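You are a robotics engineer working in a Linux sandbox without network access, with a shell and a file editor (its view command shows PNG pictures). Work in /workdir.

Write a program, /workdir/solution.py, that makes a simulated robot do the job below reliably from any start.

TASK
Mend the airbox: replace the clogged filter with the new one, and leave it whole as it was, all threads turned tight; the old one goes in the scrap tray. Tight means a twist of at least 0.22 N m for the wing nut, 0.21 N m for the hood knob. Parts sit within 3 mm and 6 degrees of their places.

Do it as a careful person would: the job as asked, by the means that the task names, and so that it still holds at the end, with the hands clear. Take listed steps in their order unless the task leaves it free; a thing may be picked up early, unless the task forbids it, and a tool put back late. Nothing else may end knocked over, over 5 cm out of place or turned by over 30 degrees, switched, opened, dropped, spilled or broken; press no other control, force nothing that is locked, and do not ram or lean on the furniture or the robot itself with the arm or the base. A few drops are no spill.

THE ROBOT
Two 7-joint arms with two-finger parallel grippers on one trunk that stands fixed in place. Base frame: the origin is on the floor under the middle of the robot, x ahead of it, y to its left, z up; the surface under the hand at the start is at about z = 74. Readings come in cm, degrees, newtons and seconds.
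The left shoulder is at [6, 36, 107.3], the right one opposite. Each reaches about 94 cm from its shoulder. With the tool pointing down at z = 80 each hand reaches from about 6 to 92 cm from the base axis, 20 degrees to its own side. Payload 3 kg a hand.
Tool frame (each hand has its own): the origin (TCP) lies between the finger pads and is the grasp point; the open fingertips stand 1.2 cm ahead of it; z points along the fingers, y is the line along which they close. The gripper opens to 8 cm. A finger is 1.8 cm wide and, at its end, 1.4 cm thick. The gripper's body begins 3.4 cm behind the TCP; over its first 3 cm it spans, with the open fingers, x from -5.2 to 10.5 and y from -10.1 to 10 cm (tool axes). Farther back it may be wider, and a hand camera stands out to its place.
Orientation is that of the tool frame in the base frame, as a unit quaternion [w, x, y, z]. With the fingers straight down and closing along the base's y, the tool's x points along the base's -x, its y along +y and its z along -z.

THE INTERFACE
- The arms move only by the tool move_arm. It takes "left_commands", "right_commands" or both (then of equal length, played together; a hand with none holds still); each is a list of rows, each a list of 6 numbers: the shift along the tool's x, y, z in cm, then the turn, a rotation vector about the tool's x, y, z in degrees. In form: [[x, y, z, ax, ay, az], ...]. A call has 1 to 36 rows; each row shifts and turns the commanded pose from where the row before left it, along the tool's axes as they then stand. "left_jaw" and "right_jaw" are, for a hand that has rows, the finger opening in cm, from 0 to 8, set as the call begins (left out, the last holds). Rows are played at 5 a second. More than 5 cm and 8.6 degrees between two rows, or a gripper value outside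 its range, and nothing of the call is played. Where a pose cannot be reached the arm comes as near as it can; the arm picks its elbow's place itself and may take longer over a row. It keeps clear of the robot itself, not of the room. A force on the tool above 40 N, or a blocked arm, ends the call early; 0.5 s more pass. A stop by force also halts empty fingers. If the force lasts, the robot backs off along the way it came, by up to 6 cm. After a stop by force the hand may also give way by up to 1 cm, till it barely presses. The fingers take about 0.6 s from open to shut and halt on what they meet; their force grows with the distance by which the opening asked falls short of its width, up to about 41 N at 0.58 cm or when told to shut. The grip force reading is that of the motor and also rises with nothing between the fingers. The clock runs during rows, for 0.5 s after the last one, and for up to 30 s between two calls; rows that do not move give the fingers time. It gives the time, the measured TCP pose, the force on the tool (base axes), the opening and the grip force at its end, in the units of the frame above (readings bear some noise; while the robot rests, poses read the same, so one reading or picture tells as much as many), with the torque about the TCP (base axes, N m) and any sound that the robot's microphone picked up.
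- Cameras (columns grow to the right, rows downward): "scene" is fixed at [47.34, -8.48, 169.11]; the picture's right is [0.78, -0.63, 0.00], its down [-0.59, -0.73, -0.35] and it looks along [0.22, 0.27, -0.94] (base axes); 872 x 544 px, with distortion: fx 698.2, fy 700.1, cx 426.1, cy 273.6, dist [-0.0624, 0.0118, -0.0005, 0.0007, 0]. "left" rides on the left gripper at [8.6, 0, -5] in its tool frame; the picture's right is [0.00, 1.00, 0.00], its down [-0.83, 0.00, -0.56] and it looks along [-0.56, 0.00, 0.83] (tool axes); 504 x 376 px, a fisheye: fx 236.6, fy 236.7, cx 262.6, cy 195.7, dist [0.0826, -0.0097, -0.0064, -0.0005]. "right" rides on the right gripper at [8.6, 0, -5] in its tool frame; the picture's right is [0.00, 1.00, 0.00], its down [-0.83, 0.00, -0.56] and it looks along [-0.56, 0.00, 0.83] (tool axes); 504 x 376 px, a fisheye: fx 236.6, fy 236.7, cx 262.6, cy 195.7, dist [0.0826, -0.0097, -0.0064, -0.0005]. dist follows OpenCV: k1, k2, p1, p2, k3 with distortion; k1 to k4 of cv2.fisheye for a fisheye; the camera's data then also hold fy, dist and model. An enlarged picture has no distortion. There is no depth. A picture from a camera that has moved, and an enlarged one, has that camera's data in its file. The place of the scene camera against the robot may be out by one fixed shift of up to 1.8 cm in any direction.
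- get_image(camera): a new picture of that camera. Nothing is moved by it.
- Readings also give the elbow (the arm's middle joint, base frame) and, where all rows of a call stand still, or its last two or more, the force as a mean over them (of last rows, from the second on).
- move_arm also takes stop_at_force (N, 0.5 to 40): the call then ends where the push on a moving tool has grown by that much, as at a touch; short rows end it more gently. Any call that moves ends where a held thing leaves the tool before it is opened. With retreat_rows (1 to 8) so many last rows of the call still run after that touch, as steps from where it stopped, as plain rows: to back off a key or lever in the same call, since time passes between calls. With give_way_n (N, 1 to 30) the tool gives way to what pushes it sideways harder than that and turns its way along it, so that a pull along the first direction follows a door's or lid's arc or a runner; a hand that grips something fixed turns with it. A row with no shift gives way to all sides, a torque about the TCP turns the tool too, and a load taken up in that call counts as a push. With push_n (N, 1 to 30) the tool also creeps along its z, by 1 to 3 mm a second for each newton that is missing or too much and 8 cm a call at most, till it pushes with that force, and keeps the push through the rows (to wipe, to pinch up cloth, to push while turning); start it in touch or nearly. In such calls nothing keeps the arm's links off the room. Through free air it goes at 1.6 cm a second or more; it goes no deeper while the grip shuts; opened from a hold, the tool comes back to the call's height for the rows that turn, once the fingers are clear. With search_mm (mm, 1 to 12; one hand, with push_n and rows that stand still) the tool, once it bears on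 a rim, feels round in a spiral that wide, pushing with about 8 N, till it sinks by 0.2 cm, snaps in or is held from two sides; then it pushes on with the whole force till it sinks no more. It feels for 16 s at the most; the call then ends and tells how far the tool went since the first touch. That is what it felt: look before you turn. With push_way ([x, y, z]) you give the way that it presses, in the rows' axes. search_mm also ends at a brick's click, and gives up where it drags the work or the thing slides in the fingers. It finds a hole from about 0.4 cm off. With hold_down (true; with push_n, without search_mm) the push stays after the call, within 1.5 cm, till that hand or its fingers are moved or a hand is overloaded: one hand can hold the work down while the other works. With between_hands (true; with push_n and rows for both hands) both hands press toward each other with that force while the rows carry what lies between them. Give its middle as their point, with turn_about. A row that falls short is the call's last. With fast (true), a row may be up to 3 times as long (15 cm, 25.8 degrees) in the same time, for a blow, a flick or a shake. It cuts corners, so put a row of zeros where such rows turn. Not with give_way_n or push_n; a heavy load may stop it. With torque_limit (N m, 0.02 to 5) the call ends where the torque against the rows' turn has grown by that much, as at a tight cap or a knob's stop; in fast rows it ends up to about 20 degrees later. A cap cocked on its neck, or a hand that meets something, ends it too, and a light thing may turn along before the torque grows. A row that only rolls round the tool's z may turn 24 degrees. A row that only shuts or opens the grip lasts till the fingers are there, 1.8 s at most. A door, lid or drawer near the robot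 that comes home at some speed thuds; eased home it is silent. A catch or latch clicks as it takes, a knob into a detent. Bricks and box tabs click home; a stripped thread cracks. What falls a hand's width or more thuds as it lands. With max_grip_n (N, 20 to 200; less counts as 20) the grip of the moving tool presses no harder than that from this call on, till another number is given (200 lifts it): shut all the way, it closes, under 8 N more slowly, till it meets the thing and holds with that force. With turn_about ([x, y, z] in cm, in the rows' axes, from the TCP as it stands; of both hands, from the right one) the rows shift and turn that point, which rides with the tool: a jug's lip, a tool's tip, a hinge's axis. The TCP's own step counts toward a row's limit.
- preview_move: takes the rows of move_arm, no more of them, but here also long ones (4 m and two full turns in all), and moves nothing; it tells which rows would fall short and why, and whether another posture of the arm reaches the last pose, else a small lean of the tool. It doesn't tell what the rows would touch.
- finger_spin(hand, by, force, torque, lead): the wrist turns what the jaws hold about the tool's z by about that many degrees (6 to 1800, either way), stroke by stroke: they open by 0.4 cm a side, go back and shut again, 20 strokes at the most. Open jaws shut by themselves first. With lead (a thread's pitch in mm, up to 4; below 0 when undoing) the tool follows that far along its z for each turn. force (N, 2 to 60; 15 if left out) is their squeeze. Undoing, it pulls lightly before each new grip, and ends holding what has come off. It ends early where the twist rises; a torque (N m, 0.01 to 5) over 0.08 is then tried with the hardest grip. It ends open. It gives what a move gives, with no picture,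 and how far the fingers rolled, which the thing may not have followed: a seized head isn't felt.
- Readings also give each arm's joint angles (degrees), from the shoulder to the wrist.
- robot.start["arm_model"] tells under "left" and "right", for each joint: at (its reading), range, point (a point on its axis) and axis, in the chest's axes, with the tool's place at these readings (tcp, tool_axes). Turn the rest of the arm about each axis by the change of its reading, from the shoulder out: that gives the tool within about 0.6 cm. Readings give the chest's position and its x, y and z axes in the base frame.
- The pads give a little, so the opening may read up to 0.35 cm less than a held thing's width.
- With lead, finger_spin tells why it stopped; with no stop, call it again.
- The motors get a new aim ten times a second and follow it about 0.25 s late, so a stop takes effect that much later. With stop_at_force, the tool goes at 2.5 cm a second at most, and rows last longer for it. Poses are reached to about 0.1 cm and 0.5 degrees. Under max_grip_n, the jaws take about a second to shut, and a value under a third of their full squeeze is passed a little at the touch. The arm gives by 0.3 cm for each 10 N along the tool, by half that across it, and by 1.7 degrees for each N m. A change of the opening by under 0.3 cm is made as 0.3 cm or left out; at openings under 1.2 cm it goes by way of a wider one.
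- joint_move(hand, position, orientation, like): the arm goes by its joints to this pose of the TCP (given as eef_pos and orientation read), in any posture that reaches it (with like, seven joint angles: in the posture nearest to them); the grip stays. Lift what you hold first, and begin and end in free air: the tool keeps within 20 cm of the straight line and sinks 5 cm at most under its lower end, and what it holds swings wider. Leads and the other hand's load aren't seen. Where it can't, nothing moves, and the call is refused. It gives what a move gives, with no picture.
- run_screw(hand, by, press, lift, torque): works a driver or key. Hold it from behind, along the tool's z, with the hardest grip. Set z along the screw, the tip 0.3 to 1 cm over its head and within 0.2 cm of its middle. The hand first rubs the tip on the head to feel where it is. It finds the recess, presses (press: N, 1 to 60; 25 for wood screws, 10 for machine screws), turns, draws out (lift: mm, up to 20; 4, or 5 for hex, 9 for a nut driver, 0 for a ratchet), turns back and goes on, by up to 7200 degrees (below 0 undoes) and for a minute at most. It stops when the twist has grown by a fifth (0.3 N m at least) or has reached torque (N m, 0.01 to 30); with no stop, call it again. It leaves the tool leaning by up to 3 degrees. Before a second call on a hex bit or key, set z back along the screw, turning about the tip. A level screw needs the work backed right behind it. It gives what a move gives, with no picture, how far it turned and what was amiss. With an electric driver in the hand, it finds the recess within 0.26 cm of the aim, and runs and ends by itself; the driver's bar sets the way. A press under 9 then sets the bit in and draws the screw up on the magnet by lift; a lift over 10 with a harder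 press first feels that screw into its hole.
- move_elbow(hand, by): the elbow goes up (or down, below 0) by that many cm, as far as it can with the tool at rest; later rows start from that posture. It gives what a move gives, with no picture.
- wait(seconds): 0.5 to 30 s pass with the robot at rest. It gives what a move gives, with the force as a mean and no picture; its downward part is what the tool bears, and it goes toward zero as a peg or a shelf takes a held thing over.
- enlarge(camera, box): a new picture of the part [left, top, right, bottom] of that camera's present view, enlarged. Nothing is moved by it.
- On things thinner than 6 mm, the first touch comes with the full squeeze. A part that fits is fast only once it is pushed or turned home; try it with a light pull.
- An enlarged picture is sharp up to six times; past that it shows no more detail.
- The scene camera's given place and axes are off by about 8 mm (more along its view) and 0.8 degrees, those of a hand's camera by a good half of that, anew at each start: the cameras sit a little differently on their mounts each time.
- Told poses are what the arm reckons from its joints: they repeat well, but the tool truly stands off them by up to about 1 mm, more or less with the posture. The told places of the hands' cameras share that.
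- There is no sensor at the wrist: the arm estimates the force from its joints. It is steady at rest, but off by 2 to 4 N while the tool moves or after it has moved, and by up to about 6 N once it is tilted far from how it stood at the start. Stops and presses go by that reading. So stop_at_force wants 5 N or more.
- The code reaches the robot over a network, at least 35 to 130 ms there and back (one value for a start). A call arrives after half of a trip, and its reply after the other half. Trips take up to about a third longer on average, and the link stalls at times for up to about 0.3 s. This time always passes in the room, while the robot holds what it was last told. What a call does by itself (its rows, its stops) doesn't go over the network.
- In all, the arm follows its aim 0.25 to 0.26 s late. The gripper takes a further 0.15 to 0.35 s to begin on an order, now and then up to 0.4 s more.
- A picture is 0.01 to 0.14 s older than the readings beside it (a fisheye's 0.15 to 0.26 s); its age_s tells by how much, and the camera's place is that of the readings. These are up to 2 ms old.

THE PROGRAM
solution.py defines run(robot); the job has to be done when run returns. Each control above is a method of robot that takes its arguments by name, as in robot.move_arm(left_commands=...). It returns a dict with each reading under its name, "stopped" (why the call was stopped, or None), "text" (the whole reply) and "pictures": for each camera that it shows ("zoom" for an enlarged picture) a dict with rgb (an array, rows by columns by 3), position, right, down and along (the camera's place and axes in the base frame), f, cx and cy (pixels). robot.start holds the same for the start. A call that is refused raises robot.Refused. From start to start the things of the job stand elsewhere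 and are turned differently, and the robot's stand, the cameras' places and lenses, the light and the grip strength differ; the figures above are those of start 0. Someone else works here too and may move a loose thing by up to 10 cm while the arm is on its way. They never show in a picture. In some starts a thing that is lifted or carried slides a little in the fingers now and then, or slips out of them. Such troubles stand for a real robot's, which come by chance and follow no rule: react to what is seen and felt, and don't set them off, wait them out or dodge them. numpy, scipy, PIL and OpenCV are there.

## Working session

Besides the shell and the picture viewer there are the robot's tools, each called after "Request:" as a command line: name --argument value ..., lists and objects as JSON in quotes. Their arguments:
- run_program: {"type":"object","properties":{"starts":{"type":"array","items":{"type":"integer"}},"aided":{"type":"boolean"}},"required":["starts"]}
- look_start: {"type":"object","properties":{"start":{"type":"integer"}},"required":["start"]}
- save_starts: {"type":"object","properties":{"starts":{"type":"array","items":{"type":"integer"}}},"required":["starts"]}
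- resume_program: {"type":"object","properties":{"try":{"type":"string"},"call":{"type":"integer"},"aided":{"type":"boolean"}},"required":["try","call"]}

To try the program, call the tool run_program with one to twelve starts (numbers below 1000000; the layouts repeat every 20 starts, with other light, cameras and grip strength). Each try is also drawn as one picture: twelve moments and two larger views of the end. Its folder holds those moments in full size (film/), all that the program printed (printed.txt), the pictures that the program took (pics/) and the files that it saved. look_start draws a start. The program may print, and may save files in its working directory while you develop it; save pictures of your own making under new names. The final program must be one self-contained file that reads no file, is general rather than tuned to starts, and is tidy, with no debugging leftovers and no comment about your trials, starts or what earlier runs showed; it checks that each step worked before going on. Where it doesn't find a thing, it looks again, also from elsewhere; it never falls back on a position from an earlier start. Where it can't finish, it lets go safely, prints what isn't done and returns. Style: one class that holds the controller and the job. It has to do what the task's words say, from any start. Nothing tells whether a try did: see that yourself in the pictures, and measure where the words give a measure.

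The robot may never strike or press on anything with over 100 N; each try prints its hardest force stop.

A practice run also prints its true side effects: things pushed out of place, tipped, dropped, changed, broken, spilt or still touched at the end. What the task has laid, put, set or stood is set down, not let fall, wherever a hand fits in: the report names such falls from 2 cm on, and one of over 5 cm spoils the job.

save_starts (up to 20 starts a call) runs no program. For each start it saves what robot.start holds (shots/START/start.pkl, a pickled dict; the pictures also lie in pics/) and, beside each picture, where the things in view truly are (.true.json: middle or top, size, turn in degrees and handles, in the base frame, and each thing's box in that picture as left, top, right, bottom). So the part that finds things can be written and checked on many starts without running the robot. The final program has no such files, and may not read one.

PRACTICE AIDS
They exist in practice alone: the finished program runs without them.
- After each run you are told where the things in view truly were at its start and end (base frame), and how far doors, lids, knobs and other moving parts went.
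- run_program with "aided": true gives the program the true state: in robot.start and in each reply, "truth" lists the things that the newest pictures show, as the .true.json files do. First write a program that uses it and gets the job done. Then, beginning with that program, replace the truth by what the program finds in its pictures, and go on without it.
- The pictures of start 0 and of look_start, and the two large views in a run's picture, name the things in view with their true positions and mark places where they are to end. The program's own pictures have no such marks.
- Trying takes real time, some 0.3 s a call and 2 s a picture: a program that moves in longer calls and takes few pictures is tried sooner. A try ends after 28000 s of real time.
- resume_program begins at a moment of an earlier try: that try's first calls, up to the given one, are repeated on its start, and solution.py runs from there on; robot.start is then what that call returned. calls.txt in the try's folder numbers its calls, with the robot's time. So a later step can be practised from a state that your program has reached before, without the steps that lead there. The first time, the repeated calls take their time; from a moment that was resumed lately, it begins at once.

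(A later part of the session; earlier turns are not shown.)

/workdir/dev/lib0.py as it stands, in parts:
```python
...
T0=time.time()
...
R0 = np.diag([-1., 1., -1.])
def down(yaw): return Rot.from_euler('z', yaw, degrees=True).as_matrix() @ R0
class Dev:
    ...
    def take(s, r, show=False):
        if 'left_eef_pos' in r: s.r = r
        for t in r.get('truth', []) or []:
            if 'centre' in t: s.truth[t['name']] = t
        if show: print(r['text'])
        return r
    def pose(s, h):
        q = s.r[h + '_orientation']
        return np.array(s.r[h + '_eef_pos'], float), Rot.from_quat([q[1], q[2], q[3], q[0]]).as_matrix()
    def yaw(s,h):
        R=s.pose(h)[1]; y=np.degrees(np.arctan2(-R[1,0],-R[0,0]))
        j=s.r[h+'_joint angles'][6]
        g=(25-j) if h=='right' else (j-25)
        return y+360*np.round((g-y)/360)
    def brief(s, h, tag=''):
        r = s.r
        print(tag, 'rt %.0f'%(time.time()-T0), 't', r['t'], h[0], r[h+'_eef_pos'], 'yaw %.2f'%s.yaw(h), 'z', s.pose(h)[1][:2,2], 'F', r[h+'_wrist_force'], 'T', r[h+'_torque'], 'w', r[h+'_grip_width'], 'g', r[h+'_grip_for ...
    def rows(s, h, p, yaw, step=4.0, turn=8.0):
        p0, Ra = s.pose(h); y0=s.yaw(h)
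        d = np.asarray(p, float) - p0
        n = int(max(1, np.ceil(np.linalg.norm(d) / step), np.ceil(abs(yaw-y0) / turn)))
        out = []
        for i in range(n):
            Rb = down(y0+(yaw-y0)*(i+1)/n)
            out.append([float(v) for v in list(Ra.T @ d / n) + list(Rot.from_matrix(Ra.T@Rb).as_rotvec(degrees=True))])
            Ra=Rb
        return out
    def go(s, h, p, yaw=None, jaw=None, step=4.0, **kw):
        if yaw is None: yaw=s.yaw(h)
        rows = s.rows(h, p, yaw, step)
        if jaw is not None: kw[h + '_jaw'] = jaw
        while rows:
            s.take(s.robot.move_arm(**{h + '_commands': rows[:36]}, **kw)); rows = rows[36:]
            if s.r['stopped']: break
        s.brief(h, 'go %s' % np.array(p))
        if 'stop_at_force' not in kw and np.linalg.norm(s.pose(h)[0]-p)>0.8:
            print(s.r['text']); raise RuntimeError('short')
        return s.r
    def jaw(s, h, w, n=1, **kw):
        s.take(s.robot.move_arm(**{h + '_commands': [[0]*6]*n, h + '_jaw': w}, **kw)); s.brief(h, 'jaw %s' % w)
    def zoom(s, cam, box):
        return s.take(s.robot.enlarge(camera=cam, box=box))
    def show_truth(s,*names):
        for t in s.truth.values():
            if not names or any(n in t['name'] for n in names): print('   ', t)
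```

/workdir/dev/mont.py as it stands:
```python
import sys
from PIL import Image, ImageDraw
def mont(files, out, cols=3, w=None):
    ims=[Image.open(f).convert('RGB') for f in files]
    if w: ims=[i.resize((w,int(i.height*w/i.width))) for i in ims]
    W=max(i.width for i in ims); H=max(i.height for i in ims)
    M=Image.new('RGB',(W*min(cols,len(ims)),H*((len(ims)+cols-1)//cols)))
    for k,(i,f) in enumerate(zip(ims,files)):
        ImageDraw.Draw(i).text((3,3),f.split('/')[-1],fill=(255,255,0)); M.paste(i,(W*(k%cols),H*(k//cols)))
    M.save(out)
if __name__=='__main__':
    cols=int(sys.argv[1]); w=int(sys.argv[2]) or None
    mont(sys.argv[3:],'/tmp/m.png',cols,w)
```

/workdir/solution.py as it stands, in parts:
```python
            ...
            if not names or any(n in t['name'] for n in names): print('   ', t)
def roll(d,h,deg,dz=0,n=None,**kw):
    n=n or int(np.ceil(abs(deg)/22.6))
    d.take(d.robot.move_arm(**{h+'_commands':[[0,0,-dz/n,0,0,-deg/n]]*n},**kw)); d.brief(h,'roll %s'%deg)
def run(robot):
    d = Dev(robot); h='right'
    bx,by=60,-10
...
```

```bash
cd /workdir; tail -1 runs/008_start5/calls.txt; python3 - <<'EOF'
s=open('dev/lib0.py').read()
s=s.replace("""            if not names or any(n in t['name'] for n in names): print('   ', t)""","""            if not names or any(n in t['name'] for n in names): print('   ', t['name'],t['centre'],t['yaw'],'tilt',t['tilt'],t['foot_top_z'])""")
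s=s.replace("r['stopped'] or '', r.get('sound',''))","(r['stopped'] or '')[:70], r.get('heard',''))")
s=s.replace("'rt %.0f'%(time.time()-T0), 't', r['t'], h[0],","")
s+='''
def roll(d,h,deg,dz=0,n=None,**kw):
    n=n or int(np.ceil(abs(deg)/22.6))
    d.take(d.robot.move_arm(**{h+'_commands':[[0,0,-dz/n,0,0,-deg/n]]*n},**kw)); d.brief(h,'roll %s'%deg)
'''
open('dev/lib0.py','w').write(s)
EOF
cat > dev/e5.py <<'EOF'
def run(robot):
    d = Dev(robot); h='right'
    bx,by=60,-10
    for i in range(5):
        p=d.pose(h)[0]
        d.go(h,p+[0,0,0.4])
        d.zoom(h, [190,210,330,350])
        d.show_truth('wing','base')
        if d.truth['airbox base']['foot_top_z'][0]<75.5: break
        d.go(h,p)
        d.jaw(h,5); roll(d,h,-180); d.jaw(h,0); roll(d,h,180,0.05)
    d.go(h,[bx,by,91.5])
    d.zoom(h, [190,180,330,320])
    d.go(h,[bx-12,by-9,91.5],90)
    d.go(h,[bx-12,by-9,77.6],90)
    d.go(h,[bx-12,by-9,76.5],90,step=0.2,stop_at_force=6)
    d.jaw(h,5)
    d.go(h,[bx-12,by-9,81],90)
    d.zoom(h, [210,170,310,270])
    d.show_truth('wing')
    d.go(h,[bx-12,by-9,93],90)
    d.go(h,[bx,by,93],90)
    d.zoom(h, [190,140,330,280])
    d.go(h,[bx,by,85.95],90,jaw=4)
    d.jaw(h,0)
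    d.zoom(h, [160,160,360,360])
    d.go(h,[bx,by,91.5],step=1)
    d.zoom(h, [160,160,360,360])
    d.show_truth('plate','base','clog')
    d.go(h,[bx-12,by-16,91.5],90)
    d.go(h,[bx-12,by-16,78.3],90)
    d.go(h,[bx-12,by-16,77],90,step=0.2,stop_at_force=6)
    d.jaw(h,5)
    d.go(h,[bx-12,by-16,84],90)
    d.zoom(h, [190,140,330,280])
    d.show_truth('plate')
    d.go(h,[bx-12,by-16,93],90)
    d.go(h,[bx,by,93],90)
    d.zoom(h, [190,120,330,260])
    d.go(h,[bx,by,83.5],90,jaw=7)
    d.jaw(h,0,max_grip_n=20)
    d.zoom(h, [140,130,380,370])
    d.go(h,[bx,by,93.5],step=1.5)
    d.zoom(h, [140,130,380,370])
    d.show_truth('base','clog')
    d.go(h,[bx+2.5,by+21.5,93.5],90)
    d.go(h,[bx+2.5,by+21.5,80.5],90)
    d.go(h,[bx+2.5,by+21.5,79],90,step=0.2,stop_at_force=6)
    d.jaw(h,7)
    d.go(h,[bx+2.5,by+21.5,93],90)
    d.go(h,[bx,by,93],90)
    d.zoom(h, [190,110,330,250])
    d.go(h,[bx,by,91],0)
    d.zoom(h, [180,100,340,260])
    d.show_truth()
EOF
cat dev/lib0.py dev/e5.py > solution.py
```

```text
113 323.3 s enlarge
```

Request:
resume_program --try "008_start5" --call 113 --aided true

```text
start 5: the program crashed; ended at 379 s after 49 calls; force stops 1, the hardest at 40 N; side effects: none; picture: runs/009_start5/film.png
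truly, at the start (base frame, cm): new filter middle [65.3, -22.0, 77.7], turned -179.0 degrees; red airbox hood middle [60.0, -10.0, 83.5], turned -90.0 degrees; hood knob middle [60.0, -10.0, 88.4], turned -90.0 degrees; scrap tray top [62.5, 11.5, 75.8], turned -90.0 degrees; airbox base middle [60.0, -10.0, 81.9], turned -90.0 degrees; airbox board middle [55.5, -10.0, 75.2], turned -90.0 degrees; scrap tray middle [62.5, 11.5, 76.8], turned -90.0 degrees
truly, at the end (base frame, cm): new filter middle [65.3, -22.0, 77.7], turned -179.0 degrees; filter retaining plate middle [48.1, -26.0, 76.2], turned -90.0 degrees; red airbox hood middle [48.0, -2.0, 79.3], turned -88.0 degrees; wing nut middle [47.9, -19.0, 76.1], turned 12.0 degrees; hood knob middle [47.8, -13.0, 76.3], turned -98.0 degrees; clogged filter middle [60.2, -9.9, 81.9], turned -91.0 degrees; scrap tray top [62.5, 11.5, 75.8], turned -90.0 degrees; airbox base middle [60.0, -10.0, 81.9], turned -90.0 degrees; airbox board middle [55.5, -10.0, 75.2], turned -90.0 degrees; scrap tray middle [62.5, 11.5, 76.8], turned -90.0 degrees; airbox leaflet middle [87.1, -5.4, 87.3], turned -87.0 degrees
2.7  
go [ 48 -26  77] [48.09, -26.02, 77.59] yaw 90.16 z [ 0.003 -0.003] F [1.4, 1.5, 0.1] T [0.03, 0.11, -0.12] w 1.9 g 37.0 j7 -41.5 stopped in row 6 (right hand): the force on the tool changed by as muc 
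jaw 5 [48.09, -26.02, 77.59] yaw 90.16 z [ 0.003 -0.003] F [1.3, 1.4, 0.5] T [0.03, 0.11, -0.11] w 5.02 g 0.1 j7 -41.5  
go [ 48 -26  84] [47.97, -26.1, 83.93] yaw 90.16 z [ 0.001 -0.001] F [-0.9, 0.6, -0.7] T [-0.07, -0.25, -0.12] w 5.02 g 0.1 j7 -56.0  
    filter retaining plate [48.1, -26.0, 76.2] -90.0 tilt 0 [75.4, 77.0]
go [ 48 -26  93] [48.01, -25.97, 92.97] yaw 89.68 z [-0.006  0.003] F [-0.7, 2.8, -1.7] T [-0.3, -0.3, -0.11] w 5.02 g 0.1 j7 -90.4  
go [ 60 -10  93] [60.03, -10.1, 93.17] yaw 89.68 z [-0.001  0.001] F [-0.1, 0.4, -0.4] T [-0.09, -0.08, -0.23] w 5.02 g 0.1 j7 -43.9  
go [ 60.  -10.   83.5] [60.12, -10.05, 85.01] yaw 90.08 z [ 0.003 -0.006] F [-0.4, -0.2, 3.7] T [-0.14, -0.05, -0.14] w 7.02 g 0.0 j7 -39.2 stopped in row 3 (right hand): the force on the tool passed its limit  
t: 379.2
left_eef_pos: [62.98, 22.08, 112.21]
left_orientation: [0.0, 0.0, 1.0, 0.0]
left_wrist_force: [0.8, 0.3, -2.5]
left_torque: [0.06, 0.01, 0.13]
left_grip_width: 8.01
left_grip_force: 0.0
left_joint angles: [8.9, 4.9, 5.0, 104.8, -0.5, 70.3, 14.0]
left_elbow: [16.71, 33.58, 138.11]
right_eef_pos: [60.12, -10.05, 85.01]
right_orientation: [0.001, 0.708, -0.707, 0.003]
right_wrist_force: [-0.4, -0.2, 3.7]
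right_torque: [-0.14, -0.05, -0.14]
right_grip_width: 7.02
right_grip_force: 0.0
right_joint angles: [-17.8, 37.7, 45.2, 114.2, -39.0, 44.3, -39.2]
right_elbow: [30.62, -37.69, 128.7]
right joints allow a turn about the tool's z of: [220.0, -180.0]
chest position: [-0.0, -0.01, 107.29]
chest axes: [[1.0, 0.0, 0.0], [0.0, 1.0, 0.0], [0.0, 0.0, 1.0]]
stops so far: 1, the hardest at 40 N
stopped in row 3 (right hand): the force on the tool passed its limit at 40 N (the readings are from after the stop); the commanded pose is now the measured one
Traceback (most recent call last):
  File "solution.py", line 99, in run
    d.go(h,[bx,by,83.5],90,jaw=7)
    ~~~~^^^^^^^^^^^^^^^^^^^^^^^^^
  File "solution.py", line 47, in go
    print(s.r['text']); raise RuntimeError('short')
                        ^^^^^^^^^^^^^^^^^^^^^^^^^^^
RuntimeError: short
```

```bash
cd /workdir; head -28 runs/009_start5/printed.txt | cut -c1-170; python3 dev/mont.py 4 420 $(ls runs/009_start5/pics/*.png | tail -n +2| tail -12)
```

```text
go [60.04 -9.99 87.99] [60.1, -10.03, 87.81] yaw 179.77 z [ 0. -0.] F [-1.0, 0.4, -4.3] T [0.18, -0.25, 0.17] w 3.28 g 36.8 j7 -125.1  
    wing nut [60.2, -10.0, 86.8] -90.0 tilt 1 [86.1, 87.6]
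    airbox base [60.1, -10.0, 82.2] -90.0 tilt 1 [75.6, 88.7]
go [60.04 -9.99 87.59] [60.07, -10.03, 87.65] yaw 179.77 z [ 0. -0.] F [-0.4, 0.0, -4.4] T [0.18, -0.26, 0.18] w 3.28 g 37.3 j7 -125.1  
jaw 5 [60.07, -10.03, 87.56] yaw 179.77 z [ 0. -0.] F [-0.1, -0.9, 0.9] T [0.19, -0.21, 0.22] w 4.99 g 0.1 j7 -125.1  
roll -180 [59.96, -9.97, 87.82] yaw -0.34 z [-0.004 -0.002] F [-0.3, 1.1, 0.2] T [-0.09, -0.14, 0.02] w 4.99 g 0.0 j7 38.0  
jaw 0 [59.99, -10.01, 87.83] yaw -0.11 z [-0.004 -0.002] F [0.4, -0.8, 0.6] T [0.08, -0.07, 0.07] w 3.28 g 37.3 j7 37.7  
roll 180 [60.01, -9.98, 87.87] yaw 179.66 z [ 0.004 -0.002] F [-2.1, 0.7, -0.2] T [-0.18, 0.07, 0.11] w 3.28 g 37.0 j7 -125.3  
go [60.01 -9.98 88.27] [59.98, -10.01, 88.12] yaw 179.66 z [ 0.002 -0.002] F [-0.4, 1.7, -6.9] T [-0.18, 0.07, 0.09] w 3.28 g 37.4 j7 -125.6  
    wing nut [60.0, -10.0, 86.8] 90.0 tilt 0 [86.1, 87.6]
    airbox base [60.0, -10.0, 82.2] -89.0 tilt 0 [75.7, 88.7]
go [60.01 -9.98 87.87] [60.0, -10.02, 87.89] yaw 179.66 z [-0.006  0.002] F [-0.1, 1.2, -3.0] T [-0.25, -0.06, 0.05] w 3.28 g 36.8 j7 -125.8  
jaw 5 [60.0, -10.0, 87.87] yaw 179.66 z [-0.006  0.   ] F [1.2, 1.8, 2.0] T [-0.27, 0.09, 0.04] w 4.97 g 0.0 j7 -125.7  
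roll -180 [60.08, -9.99, 88.01] yaw -0.57 z [-0.006  0.004] F [-0.9, 0.7, 1.7] T [-0.02, -0.15, 0.0] w 4.97 g 0.0 j7 36.9  
jaw 0 [60.07, -9.97, 87.99] yaw -0.34 z [-0.006  0.004] F [-1.3, 1.1, 1.6] T [-0.03, -0.19, -0.06] w 3.25 g 37.0 j7 36.8  
roll 180 [60.07, -9.97, 88.05] yaw 180.00 z [-0.008 -0.004] F [-1.9, 1.1, -0.2] T [-0.46, -0.31, 0.0] w 3.25 g 36.9 j7 -126.7  
go [60.07 -9.97 88.45] [60.01, -10.04, 88.3] yaw 179.89 z [0.002 0.004] F [1.1, 1.2, -5.7] T [-0.39, 0.02, -0.06] w 3.25 g 37.3 j7 -126.5  
    wing nut [60.1, -10.0, 86.9] -90.0 tilt 0 [86.1, 87.6]
    airbox base [60.0, -10.0, 82.2] -89.0 tilt 0 [75.6, 88.7]
go [60.07 -9.97 88.05] [60.1, -9.86, 88.27] yaw 179.89 z [0.002 0.002] F [-1.1, -0.2, 0.4] T [-0.21, -0.14, 0.01] w 3.25 g 37.5 j7 -126.3  
jaw 5 [60.1, -9.86, 88.27] yaw 179.89 z [0.002 0.002] F [-0.6, 0.1, -0.2] T [-0.2, -0.14, 0.01] w 4.97 g 0.0 j7 -126.3  
roll -180 [60.05, -9.91, 88.23] yaw -0.69 z [0.002 0.004] F [-2.3, 0.6, 0.5] T [-0.06, -0.25, -0.09] w 4.97 g 0.0 j7 37.6  
jaw 0 [60.08, -9.93, 88.23] yaw -0.23 z [0.002 0.006] F [-0.1, 1.3, 0.0] T [-0.11, -0.08, -0.08] w 3.12 g 36.9 j7 37.1  
roll 180 [60.1, -9.97, 88.33] yaw 179.66 z [0.002 0.002] F [-0.9, 0.5, 1.1] T [-0.09, -0.01, 0.02] w 3.12 g 37.0 j7 -126.1  
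go [60.1  -9.97 88.73] [60.07, -9.96, 88.69] yaw 179.77 z [0.002 0.002] F [-0.4, 0.8, -0.8] T [-0.13, 0.04, 0.03] w 3.12 g 36.8 j7 -126.3  
    wing nut [60.1, -9.9, 87.1] 101.0 tilt 1 [86.3, 87.9]
    airbox base [60.0, -10.0, 81.9] -90.0 tilt 0 [75.4, 88.4]
go [ 60.  -10.   91.5] [60.07, -9.92, 91.49] yaw 179.77 z [-0.008 -0.004] F [-0.9, 1.4, 0.2] T [-0.09, -0.01, 0.03] w 3.12 g 36.7 j7 -128.1  
```

View /tmp/m.png

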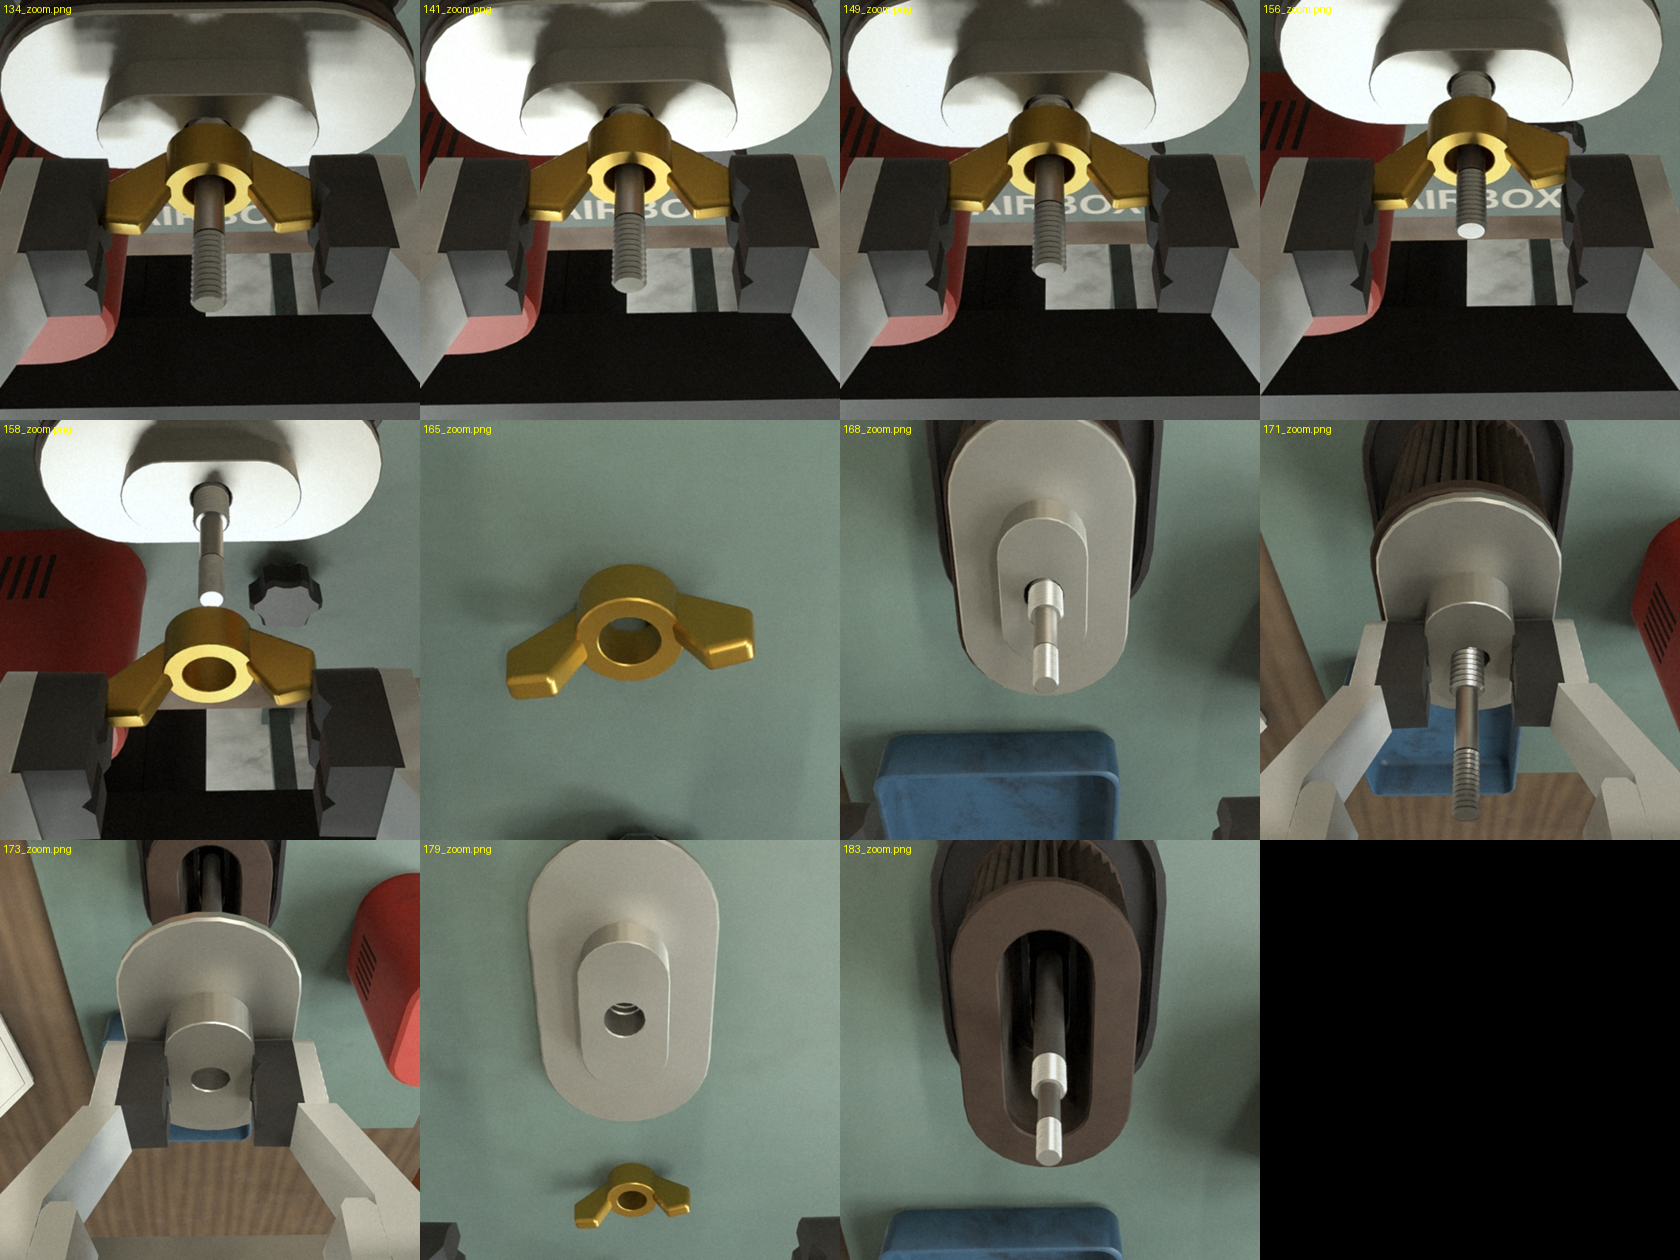

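```bash
cd /workdir; tail -3 runs/009_start5/calls.txt; python3 - <<'EOF'
s=open('dev/lib0.py').read()
s=s.replace("def down(yaw): return Rot.from_euler('z', yaw, degrees=True).as_matrix() @ R0",
"def down(yaw,lean=0): return Rot.from_euler('z', yaw, degrees=True).as_matrix() @ R0 @ Rot.from_euler('y',-lean,degrees=True).as_matrix()")
s=s.replace("y=np.degrees(np.arctan2(-R[1,0],-R[0,0]))","y=np.degrees(np.arctan2(-R[0,1],R[1,1]))")
s=s.replace("    def brief(","    def lean(s,h):\n        R=s.pose(h)[1]; return np.degrees(np.arctan2(-R[2,0],-R[2,2]))\n    def brief(")
s=s.replace("def rows(s, h, p, yaw, step=4.0, turn=8.0):","def rows(s, h, p, yaw, lean, step=4.0, turn=8.0):")
s=s.replace("y0=s.yaw(h)\n","y0=s.yaw(h); l0=s.lean(h)\n")
s=s.replace("np.ceil(abs(yaw-y0) / turn)","np.ceil(np.hypot(yaw-y0,lean-l0) / turn)")
s=s.replace("Rb = down(y0+(yaw-y0)*(i+1)/n)","Rb = down(y0+(yaw-y0)*(i+1)/n, l0+(lean-l0)*(i+1)/n)")
s=s.replace("jaw=None, step=4.0, **kw)","jaw=None, step=4.0, lean=0, **kw)").replace("s.rows(h, p, yaw, step)","s.rows(h, p, yaw, lean, step)")
s=s.replace("print(s.r['text']); raise","raise")
open('dev/lib0.py','w').write(s)
EOF
cat > dev/e6.py <<'EOF'
def run(robot):
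    d = Dev(robot); h='right'
    bx,by=60,-10
    for off in (1.8,2.2,2.6):
        d.go(h,[bx,by-off,86],90,jaw=7)
        d.go(h,[bx,by-off,82.5],90,step=0.25,stop_at_force=6)
        d.show_truth('base')
        d.go(h,[bx,by-off,86],90)
    d.go(h,[bx,by,93],90)
    L=25
    d.go(h,[bx,by-1,93],90,lean=L)
    d.go(h,[bx,by-1,86],90,lean=L)
    d.go(h,[bx,by-1,83.3],90,lean=L,step=0.25,stop_at_force=6)
    d.jaw(h,0,max_grip_n=200)
    d.take(robot.get_image(camera='right'))
    d.go(h,[bx,by-1,93.5],step=1.5,lean=L)
    d.zoom(h, [140,130,380,370])
    d.show_truth('base','clog')
    d.go(h,[bx+2.5,by+20.5,93.5],90,lean=L)
    d.go(h,[bx+2.5,by+20.5,80.5],90,lean=L)
    d.go(h,[bx+2.5,by+20.5,79],90,step=0.2,stop_at_force=6,lean=L)
    d.jaw(h,7)
    d.go(h,[bx+2.5,by+20.5,93],90,lean=L)
    d.go(h,[bx,by,93],90)
    d.zoom(h, [190,110,330,250])
    d.go(h,[bx,by,91],0)
    d.zoom(h, [180,100,340,260])
    d.show_truth('base','clog','new')
    f=np.array(d.truth['new filter']['centre']); y=1
    u=down(y)[:,0]
    d.go(h,[f[0],f[1],91],y,jaw=7)
    g=np.array([f[0],f[1],79.1])+u
    d.go(h,g+[0,0,6],y,lean=L)
    d.zoom(h, [140,130,380,370])
    d.go(h,g,y,lean=L)
    d.jaw(h,0)
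    d.zoom(h, [140,130,380,370])
    d.go(h,g+[0,0,14.3],y,lean=L)
    d.go(h,[bx,by-1,93.4],90,lean=L)
    d.go(h,[bx,by-1,85],90,lean=L)
    d.take(robot.get_image(camera='right'))
    d.show_truth('base','new')
    d.go(h,[bx,by-1,82.8],90,lean=L,step=0.2,stop_at_force=6)
    d.take(robot.get_image(camera='right'))
    d.show_truth('base','new')
    d.jaw(h,7)
    d.go(h,[bx,by-1,93],90,lean=L)
    d.go(h,[bx,by,93],90)
    d.zoom(h, [190,110,330,250])
    d.show_truth('base','new')
EOF
cat dev/lib0.py dev/e6.py > solution.py
```

```text
160 377.8 s move_arm
161 377.9 s enlarge
162 379.2 s move_arm
```

Request:
resume_program --try "009_start5" --call 161 --aided true

```text
start 5: the program ran to its end; ended at 434 s after 42 calls; force stops 0; side effects: none; picture: runs/010_start5/film.png
truly, at the start (base frame, cm): new filter middle [65.3, -22.0, 77.7], turned -179.0 degrees; red airbox hood middle [60.0, -10.0, 83.5], turned -90.0 degrees; hood knob middle [60.0, -10.0, 88.4], turned -90.0 degrees; scrap tray top [62.5, 11.5, 75.8], turned -90.0 degrees; airbox base middle [60.0, -10.0, 81.9], turned -90.0 degrees; airbox board middle [55.5, -10.0, 75.2], turned -90.0 degrees; scrap tray middle [62.5, 11.5, 76.8], turned -90.0 degrees
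truly, at the end (base frame, cm): new filter middle [60.1, -10.0, 81.9], turned -90.0 degrees; filter retaining plate middle [48.1, -26.0, 76.2], turned -90.0 degrees; red airbox hood middle [48.0, -2.0, 79.3], turned -88.0 degrees; wing nut middle [47.9, -19.0, 76.1], turned 12.0 degrees; hood knob middle [47.8, -13.0, 76.3], turned -98.0 degrees; clogged filter middle [62.5, 11.8, 78.1], turned -90.0 degrees; scrap tray top [62.5, 11.5, 75.8], turned -90.0 degrees; airbox base middle [60.0, -10.0, 81.9], turned -90.0 degrees; airbox board middle [55.5, -10.0, 75.2], turned -90.0 degrees; scrap tray middle [62.5, 11.5, 76.8], turned -90.0 degrees; airbox leaflet middle [87.1, -5.4, 87.3], turned -87.0 degrees
 10.5 93. ] [62.56, 10.41, 92.95] yaw 90.00 z [0.    0.425] F [-1.5, -1.3, 1.9] T [0.2, -0.2, -0.03] w 6.97 g 0.0 j7 -45.0  
go [ 60 -10  93] [60.05, -9.92, 93.14] yaw 90.16 z [-0.001 -0.001] F [-0.9, -0.6, 0.4] T [0.05, -0.32, 0.09] w 6.97 g 0.1 j7 -47.7  
go [ 60 -10  91] [60.04, -10.0, 90.98] yaw 0.00 z [-0.002 -0.006] F [-1.7, -0.3, -0.8] T [-0.03, -0.33, 0.06] w 6.97 g 0.0 j7 37.1  
    new filter [65.3, -22.0, 77.7] -179.0 tilt 0 [75.4, 80.0]
    clogged filter [62.5, 11.8, 78.1] -90.0 tilt 0 [75.8, 80.4]
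    airbox base [60.0, -10.0, 81.9] -90.0 tilt 0 [75.4, 88.4]
go [ 65.3 -22.   91. ] [65.27, -22.04, 90.9] yaw 1.03 z [-0.     0.006] F [-1.6, 0.7, 0.1] T [-0.21, -0.32, 0.07] w 6.97 g 0.0 j7 22.1  
go [ 64.3   -22.017  85.1  ] [64.34, -22.1, 85.14] yaw 0.94 z [0.427 0.007] F [-0.7, 2.2, 0.2] T [-0.34, -0.13, -0.3] w 6.97 g 0.1 j7 57.1  
go [ 64.3   -22.017  79.1  ] [64.32, -21.97, 79.17] yaw 1.39 z [0.42  0.009] F [-1.6, 0.2, 1.2] T [0.0, -0.04, -0.09] w 6.97 g 0.1 j7 67.9  
jaw 0 [64.28, -21.93, 79.03] yaw 1.37 z [0.42  0.007] F [-0.8, 1.1, 0.4] T [-0.03, 0.04, -0.16] w 4.34 g 37.2 j7 68.0  
go [ 64.3   -22.017  93.4  ] [64.22, -22.12, 93.36] yaw 0.75 z [0.42  0.008] F [-0.2, 2.4, -1.5] T [-0.24, 0.04, -0.05] w 4.34 g 37.3 j7 41.3  
go [ 60.  -11.   93.4] [60.07, -10.92, 93.46] yaw 89.77 z [0.006 0.423] F [-0.1, -0.5, -1.8] T [0.43, -0.27, -0.08] w 4.34 g 37.0 j7 -57.0  
go [ 60 -11  85] [59.94, -11.04, 85.07] yaw 90.27 z [-0.004  0.42 ] F [-0.1, 0.2, 0.7] T [0.01, -0.12, 0.04] w 4.34 g 37.1 j7 -56.9  
    new filter [60.0, -10.0, 83.7] -90.0 tilt 0 [81.4, 86.0]
    airbox base [60.0, -10.0, 81.9] -90.0 tilt 0 [75.4, 88.4]
go [ 60.  -11.   82.8] [60.09, -11.04, 83.25] yaw 90.29 z [-0.005  0.419] F [0.6, 0.3, 0.8] T [0.03, -0.08, 0.08] w 4.34 g 37.2 j7 -56.9 stopped in row 12 (right hand): the force on the tool changed by as mu 
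    new filter [60.1, -10.0, 81.9] -90.0 tilt 0 [79.6, 84.2]
    airbox base [60.0, -10.0, 81.9] -90.0 tilt 0 [75.4, 88.4]
jaw 7 [60.09, -11.04, 83.25] yaw 90.27 z [-0.004  0.42 ] F [0.5, 0.5, 0.4] T [0.04, -0.06, 0.07] w 6.94 g 0.1 j7 -56.9  
go [ 60 -11  93] [59.89, -11.08, 92.97] yaw 89.53 z [0.007 0.422] F [0.3, -0.3, -0.8] T [0.18, 0.01, 0.03] w 6.94 g 0.0 j7 -57.6  
go [ 60 -10  93] [60.1, -9.99, 93.01] yaw 90.32 z [-0.004  0.001] F [-1.0, 0.3, -1.5] T [-0.13, 0.04, -0.15] w 6.94 g 0.2 j7 -44.0  
    new filter [60.1, -10.0, 81.9] -90.0 tilt 0 [79.6, 84.2]
    airbox base [60.0, -10.0, 81.9] -90.0 tilt 0 [75.4, 88.4]
```

```bash
cd /workdir; cat runs/010_start5/printed.txt | cut -c1-170 | grep -v '^go.* $' | head -40; python3 dev/mont.py 4 420 $(ls runs/010_start5/pics/*.png | tail -n +2| tail -12)
```

```text
go [ 60.  -11.8  82.5] [60.08, -11.69, 84.91] yaw 90.16 z [ 0.001 -0.001] F [1.2, 1.7, 1.2] T [-0.4, 0.11, -0.09] w 7.02 g 0.0 j7 -40.8 stopped in row 8 (right hand): the
    airbox base [60.0, -10.0, 81.9] -90.0 tilt 0 [75.4, 88.4]
    airbox base [60.0, -10.0, 81.9] -90.0 tilt 0 [75.4, 88.4]
    airbox base [60.0, -10.0, 81.9] -90.0 tilt 0 [75.4, 88.4]
jaw 0 [59.99, -11.04, 83.33] yaw 89.82 z [0.002 0.424] F [0.8, -1.4, -1.7] T [0.34, 0.06, -0.02] w 4.37 g 37.4 j7 -60.4  
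    clogged filter [60.0, -9.8, 92.1] -90.0 tilt 0 [89.8, 94.4]
    airbox base [60.0, -10.0, 81.9] -90.0 tilt 0 [75.4, 88.4]
go [62.5 10.5 79. ] [62.5, 10.6, 79.53] yaw 90.00 z [0.    0.425] F [0.3, 1.2, 0.5] T [-0.07, -0.18, 0.18] w 4.37 g 37.0 j7 -45.4 stopped in row 8 (right hand): the force
jaw 7 [62.5, 10.6, 79.53] yaw 90.00 z [0.    0.425] F [0.3, 1.3, 0.5] T [-0.08, -0.19, 0.2] w 6.97 g 0.0 j7 -45.4  
    new filter [65.3, -22.0, 77.7] -179.0 tilt 0 [75.4, 80.0]
    clogged filter [62.5, 11.8, 78.1] -90.0 tilt 0 [75.8, 80.4]
    airbox base [60.0, -10.0, 81.9] -90.0 tilt 0 [75.4, 88.4]
jaw 0 [64.28, -21.93, 79.03] yaw 1.37 z [0.42  0.007] F [-0.8, 1.1, 0.4] T [-0.03, 0.04, -0.16] w 4.34 g 37.2 j7 68.0  
    new filter [60.0, -10.0, 83.7] -90.0 tilt 0 [81.4, 86.0]
    airbox base [60.0, -10.0, 81.9] -90.0 tilt 0 [75.4, 88.4]
go [ 60.  -11.   82.8] [60.09, -11.04, 83.25] yaw 90.29 z [-0.005  0.419] F [0.6, 0.3, 0.8] T [0.03, -0.08, 0.08] w 4.34 g 37.2 j7 -56.9 stopped in row 12 (right hand): t
    new filter [60.1, -10.0, 81.9] -90.0 tilt 0 [79.6, 84.2]
    airbox base [60.0, -10.0, 81.9] -90.0 tilt 0 [75.4, 88.4]
jaw 7 [60.09, -11.04, 83.25] yaw 90.27 z [-0.004  0.42 ] F [0.5, 0.5, 0.4] T [0.04, -0.06, 0.07] w 6.94 g 0.1 j7 -56.9  
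    new filter [60.1, -10.0, 81.9] -90.0 tilt 0 [79.6, 84.2]
    airbox base [60.0, -10.0, 81.9] -90.0 tilt 0 [75.4, 88.4]
```

View /tmp/m.png

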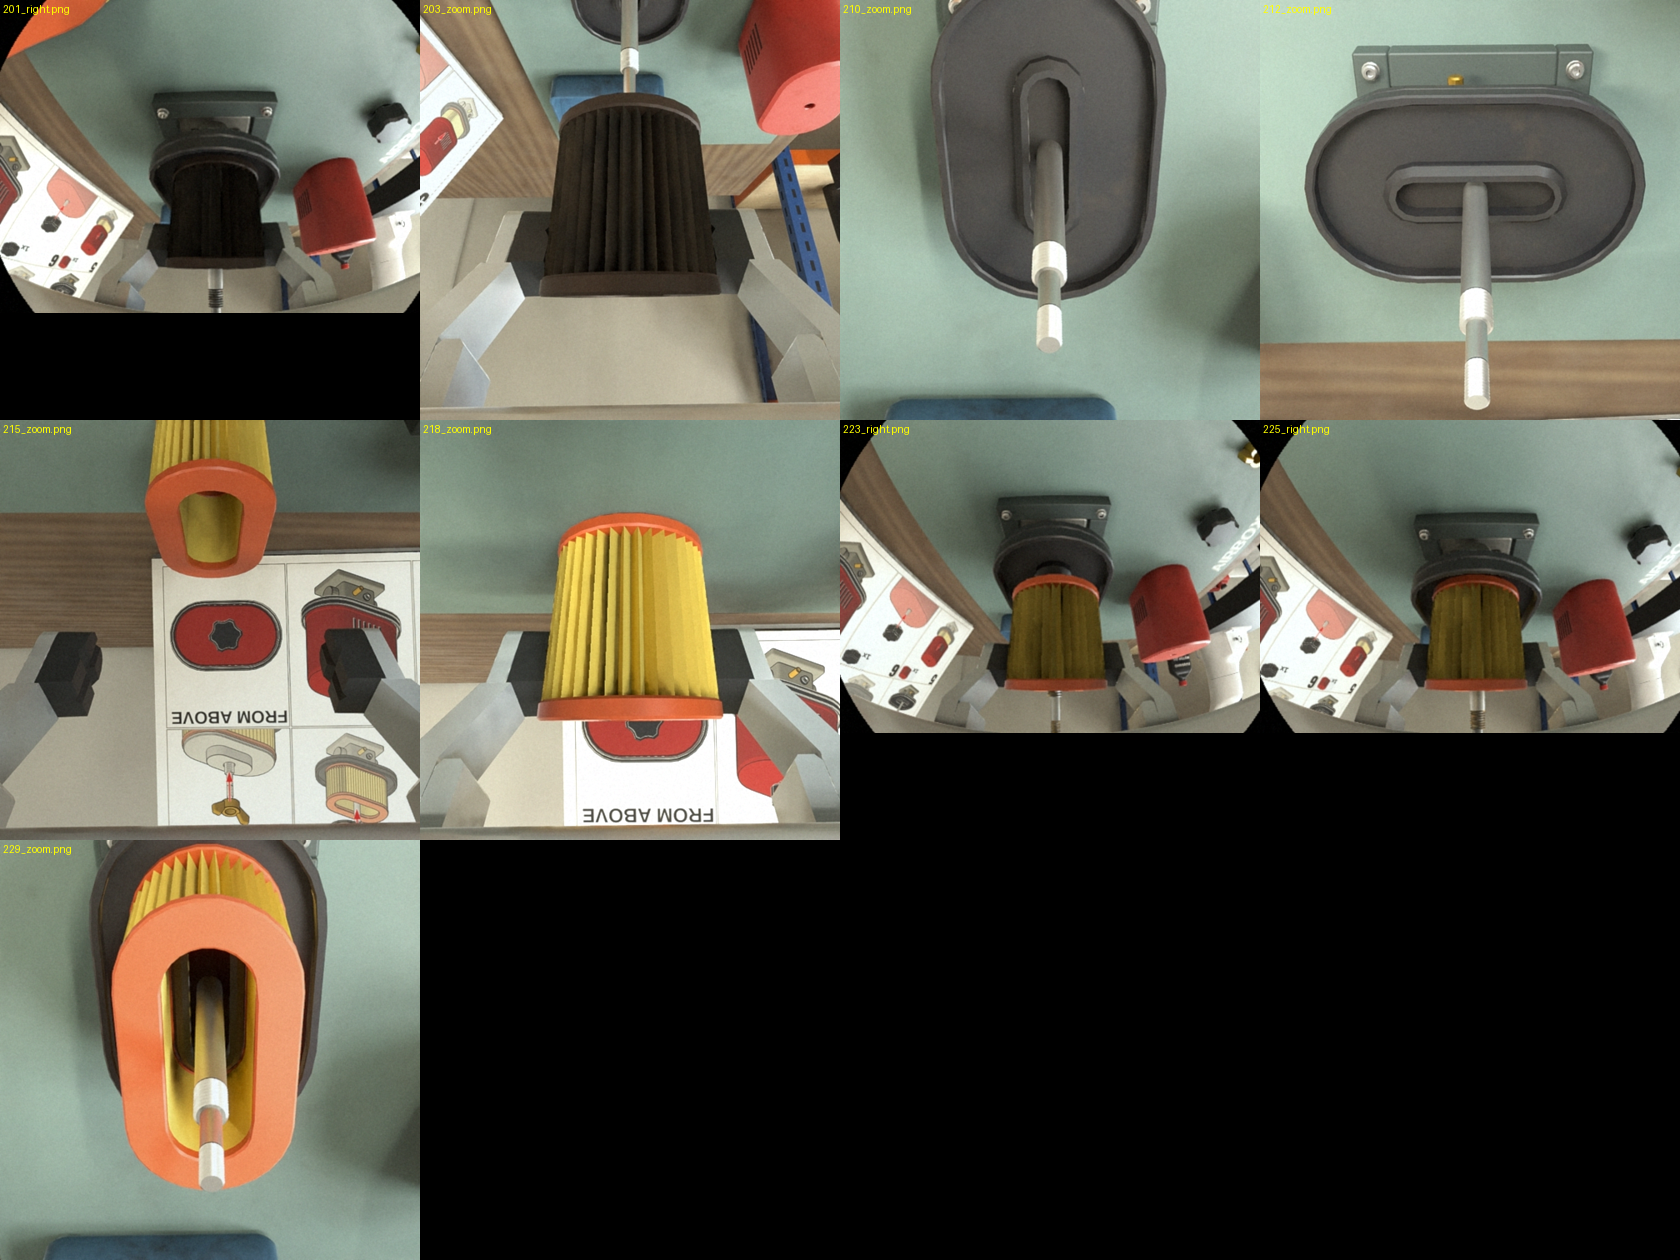

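```bash
cd /workdir; tail -1 runs/010_start5/calls.txt; cat > dev/e7.py <<'EOF'
def run(robot):
    d = Dev(robot); h='right'
    bx,by=60,-10
    d.go(h,[48.1,-26,93],90,jaw=4)
    d.go(h,[48.1,-26,79],90)
    d.go(h,[48.1,-26,77.6],90)
    d.jaw(h,0)
    d.go(h,[48.1,-26,91.3],90)
    d.go(h,[bx,by,91.3],90)
    d.go(h,[bx,by,91.0],90)
    d.zoom(h, [160,160,360,360]); d.show_truth('plate','base')
    d.go(h,[bx,by,85.5],90,step=0.25,stop_at_force=6)
    d.zoom(h, [160,160,360,360]); d.show_truth('plate','base','new')
    d.jaw(h,4)
    d.go(h,[bx,by,92],90)
    d.go(h,[47.9,-19,92],102,jaw=5)
    d.go(h,[47.9,-19,78],102)
    d.go(h,[47.9,-19,76.9],102)
    d.jaw(h,0)
    d.go(h,[47.9,-19,90.5],102)
    d.go(h,[bx,by,90.5],180)
    d.go(h,[bx,by,90.2],180)
    d.zoom(h, [190,210,330,350]); d.show_truth('wing','base','plate')
    d.go(h,[bx,by,87],180,step=0.2,stop_at_force=6)
    d.zoom(h, [190,210,330,350]); d.show_truth('wing','base')
    for i in range(11):
        roll(d,h,-180,-0.05)
        d.jaw(h,5)
        d.zoom(h, [190,210,330,350]); d.show_truth('wing')
        roll(d,h,180); d.jaw(h,0)
EOF
cat dev/lib0.py dev/e7.py > solution.py
```

```text
203 434.3 s enlarge
```

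Request:
resume_program --try "010_start5" --call 203 --aided true

```text
start 5: the program ran to its end; ended at 547 s after 77 calls; force stops 0; side effects: air nut is still touched; picture: runs/011_start5/film.png
truly, at the start (base frame, cm): new filter middle [65.3, -22.0, 77.7], turned -179.0 degrees; red airbox hood middle [60.0, -10.0, 83.5], turned -90.0 degrees; hood knob middle [60.0, -10.0, 88.4], turned -90.0 degrees; scrap tray top [62.5, 11.5, 75.8], turned -90.0 degrees; airbox base middle [60.0, -10.0, 81.9], turned -90.0 degrees; airbox board middle [55.5, -10.0, 75.2], turned -90.0 degrees; scrap tray middle [62.5, 11.5, 76.8], turned -90.0 degrees
truly, at the end (base frame, cm): new filter middle [59.9, -9.9, 81.9], turned -91.0 degrees; filter retaining plate middle [59.9, -9.9, 84.6], turned -94.0 degrees; red airbox hood middle [48.0, -2.0, 79.3], turned -88.0 degrees; wing nut middle [59.9, -9.9, 86.2], turned 73.0 degrees; hood knob middle [47.8, -13.0, 76.3], turned -98.0 degrees; clogged filter middle [62.5, 11.8, 78.1], turned -90.0 degrees; scrap tray top [62.5, 11.5, 75.8], turned -90.0 degrees; airbox base middle [59.9, -9.9, 81.9], turned -90.0 degrees; airbox board middle [55.5, -10.0, 75.2], turned -90.0 degrees; scrap tray middle [62.5, 11.5, 76.8], turned -90.0 degrees; airbox leaflet middle [87.1, -5.4, 87.3], turned -87.0 degrees
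yaw 180.57 z [ 0.    -0.002] F [-0.9, 2.7, -0.8] T [-0.28, -0.19, 0.09] w 4.97 g 0.0 j7 -174.1  
jaw 0 [59.98, -9.94, 86.77] yaw 180.34 z [ 0.    -0.002] F [-0.1, 0.7, -0.2] T [-0.13, -0.13, 0.18] w 3.28 g 37.5 j7 -173.9  
roll -180 [59.97, -9.97, 86.73] yaw 0.23 z [ 0.002 -0.002] F [-1.0, 2.1, 0.9] T [-0.26, 0.05, -0.09] w 3.28 g 36.5 j7 -9.2  
jaw 5 [59.97, -9.97, 86.72] yaw 0.34 z [ 0.002 -0.002] F [0.7, 1.0, 1.1] T [-0.13, 0.21, -0.07] w 4.97 g 0.0 j7 -9.3  
    wing nut [60.0, -10.0, 86.3] 89.0 tilt 0 [85.6, 87.0]
roll 180 [59.98, -9.92, 86.74] yaw 180.92 z [0.006 0.   ] F [-0.8, 2.3, -0.1] T [-0.19, -0.09, 0.1] w 4.97 g 0.0 j7 -175.2  
jaw 0 [60.01, -9.97, 86.76] yaw 180.23 z [0.004 0.002] F [-0.5, 1.8, 0.9] T [-0.21, -0.05, 0.11] w 3.28 g 37.2 j7 -174.7  
roll -180 [59.96, -9.99, 86.72] yaw 0.11 z [ 0.004 -0.002] F [-0.6, 0.0, 2.6] T [-0.16, -0.25, -0.01] w 3.28 g 37.1 j7 -9.5  
jaw 5 [59.97, -10.02, 86.68] yaw 0.23 z [-0.     0.002] F [-1.6, 0.5, 0.5] T [0.07, -0.38, -0.07] w 4.97 g 0.0 j7 -9.6  
    wing nut [60.0, -10.0, 86.3] -91.0 tilt 0 [85.5, 87.0]
roll 180 [60.0, -9.97, 86.68] yaw 180.69 z [-0.002  0.004] F [-0.2, 1.9, 0.2] T [-0.19, -0.07, 0.09] w 4.97 g 0.0 j7 -175.0  
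jaw 0 [59.98, -10.0, 86.63] yaw 180.46 z [-0.002  0.006] F [-0.2, 0.0, 0.6] T [0.04, -0.04, 0.13] w 3.28 g 36.9 j7 -174.9  
roll -180 [59.96, -10.0, 86.61] yaw 0.00 z [0. 0.] F [-0.6, 1.2, -0.9] T [-0.13, -0.1, -0.15] w 3.28 g 37.1 j7 -9.5  
jaw 5 [59.95, -10.0, 86.61] yaw 0.11 z [0. 0.] F [-0.4, 1.2, -0.5] T [-0.09, -0.12, -0.13] w 4.97 g 0.1 j7 -9.5  
    wing nut [60.0, -10.0, 86.2] 89.0 tilt 0 [85.5, 87.0]
roll 180 [60.0, -9.87, 86.55] yaw 180.80 z [0.006 0.004] F [1.1, 0.9, 1.2] T [-0.13, -0.01, -0.03] w 4.97 g 0.0 j7 -175.3  
jaw 0 [60.0, -9.91, 86.51] yaw 180.23 z [-0.002  0.002] F [0.0, 0.0, 0.4] T [0.06, -0.06, -0.02] w 3.61 g 36.9 j7 -174.8  
roll -180 [59.99, -10.03, 86.66] yaw 112.68 z [-0.004  0.005] F [-0.4, 0.1, 0.1] T [0.15, -0.15, -0.05] w 1.38 g 36.7 j7 -113.6 stopped in row 4 (right hand): the held thing left the tool; the comma 
jaw 5 [59.99, -10.02, 86.65] yaw 112.68 z [-0.004  0.005] F [-1.1, 0.4, -0.5] T [0.16, -0.17, 0.0] w 4.97 g 0.1 j7 -113.6  
    wing nut [60.0, -10.0, 86.2] 100.0 tilt 0 [85.5, 87.0]
roll 180 [59.82, -9.89, 86.83] yaw 228.16 z [ 0.004 -0.018] F [0.4, 1.3, -0.9] T [-0.18, -0.13, 0.03] w 4.97 g 0.0 j7 -208.4  
jaw 0 [59.87, -9.93, 86.83] yaw 228.16 z [ 0.005 -0.015] F [0.9, -2.1, 3.0] T [0.05, -0.18, 0.08] w 1.33 g 37.2 j7 -208.6
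```

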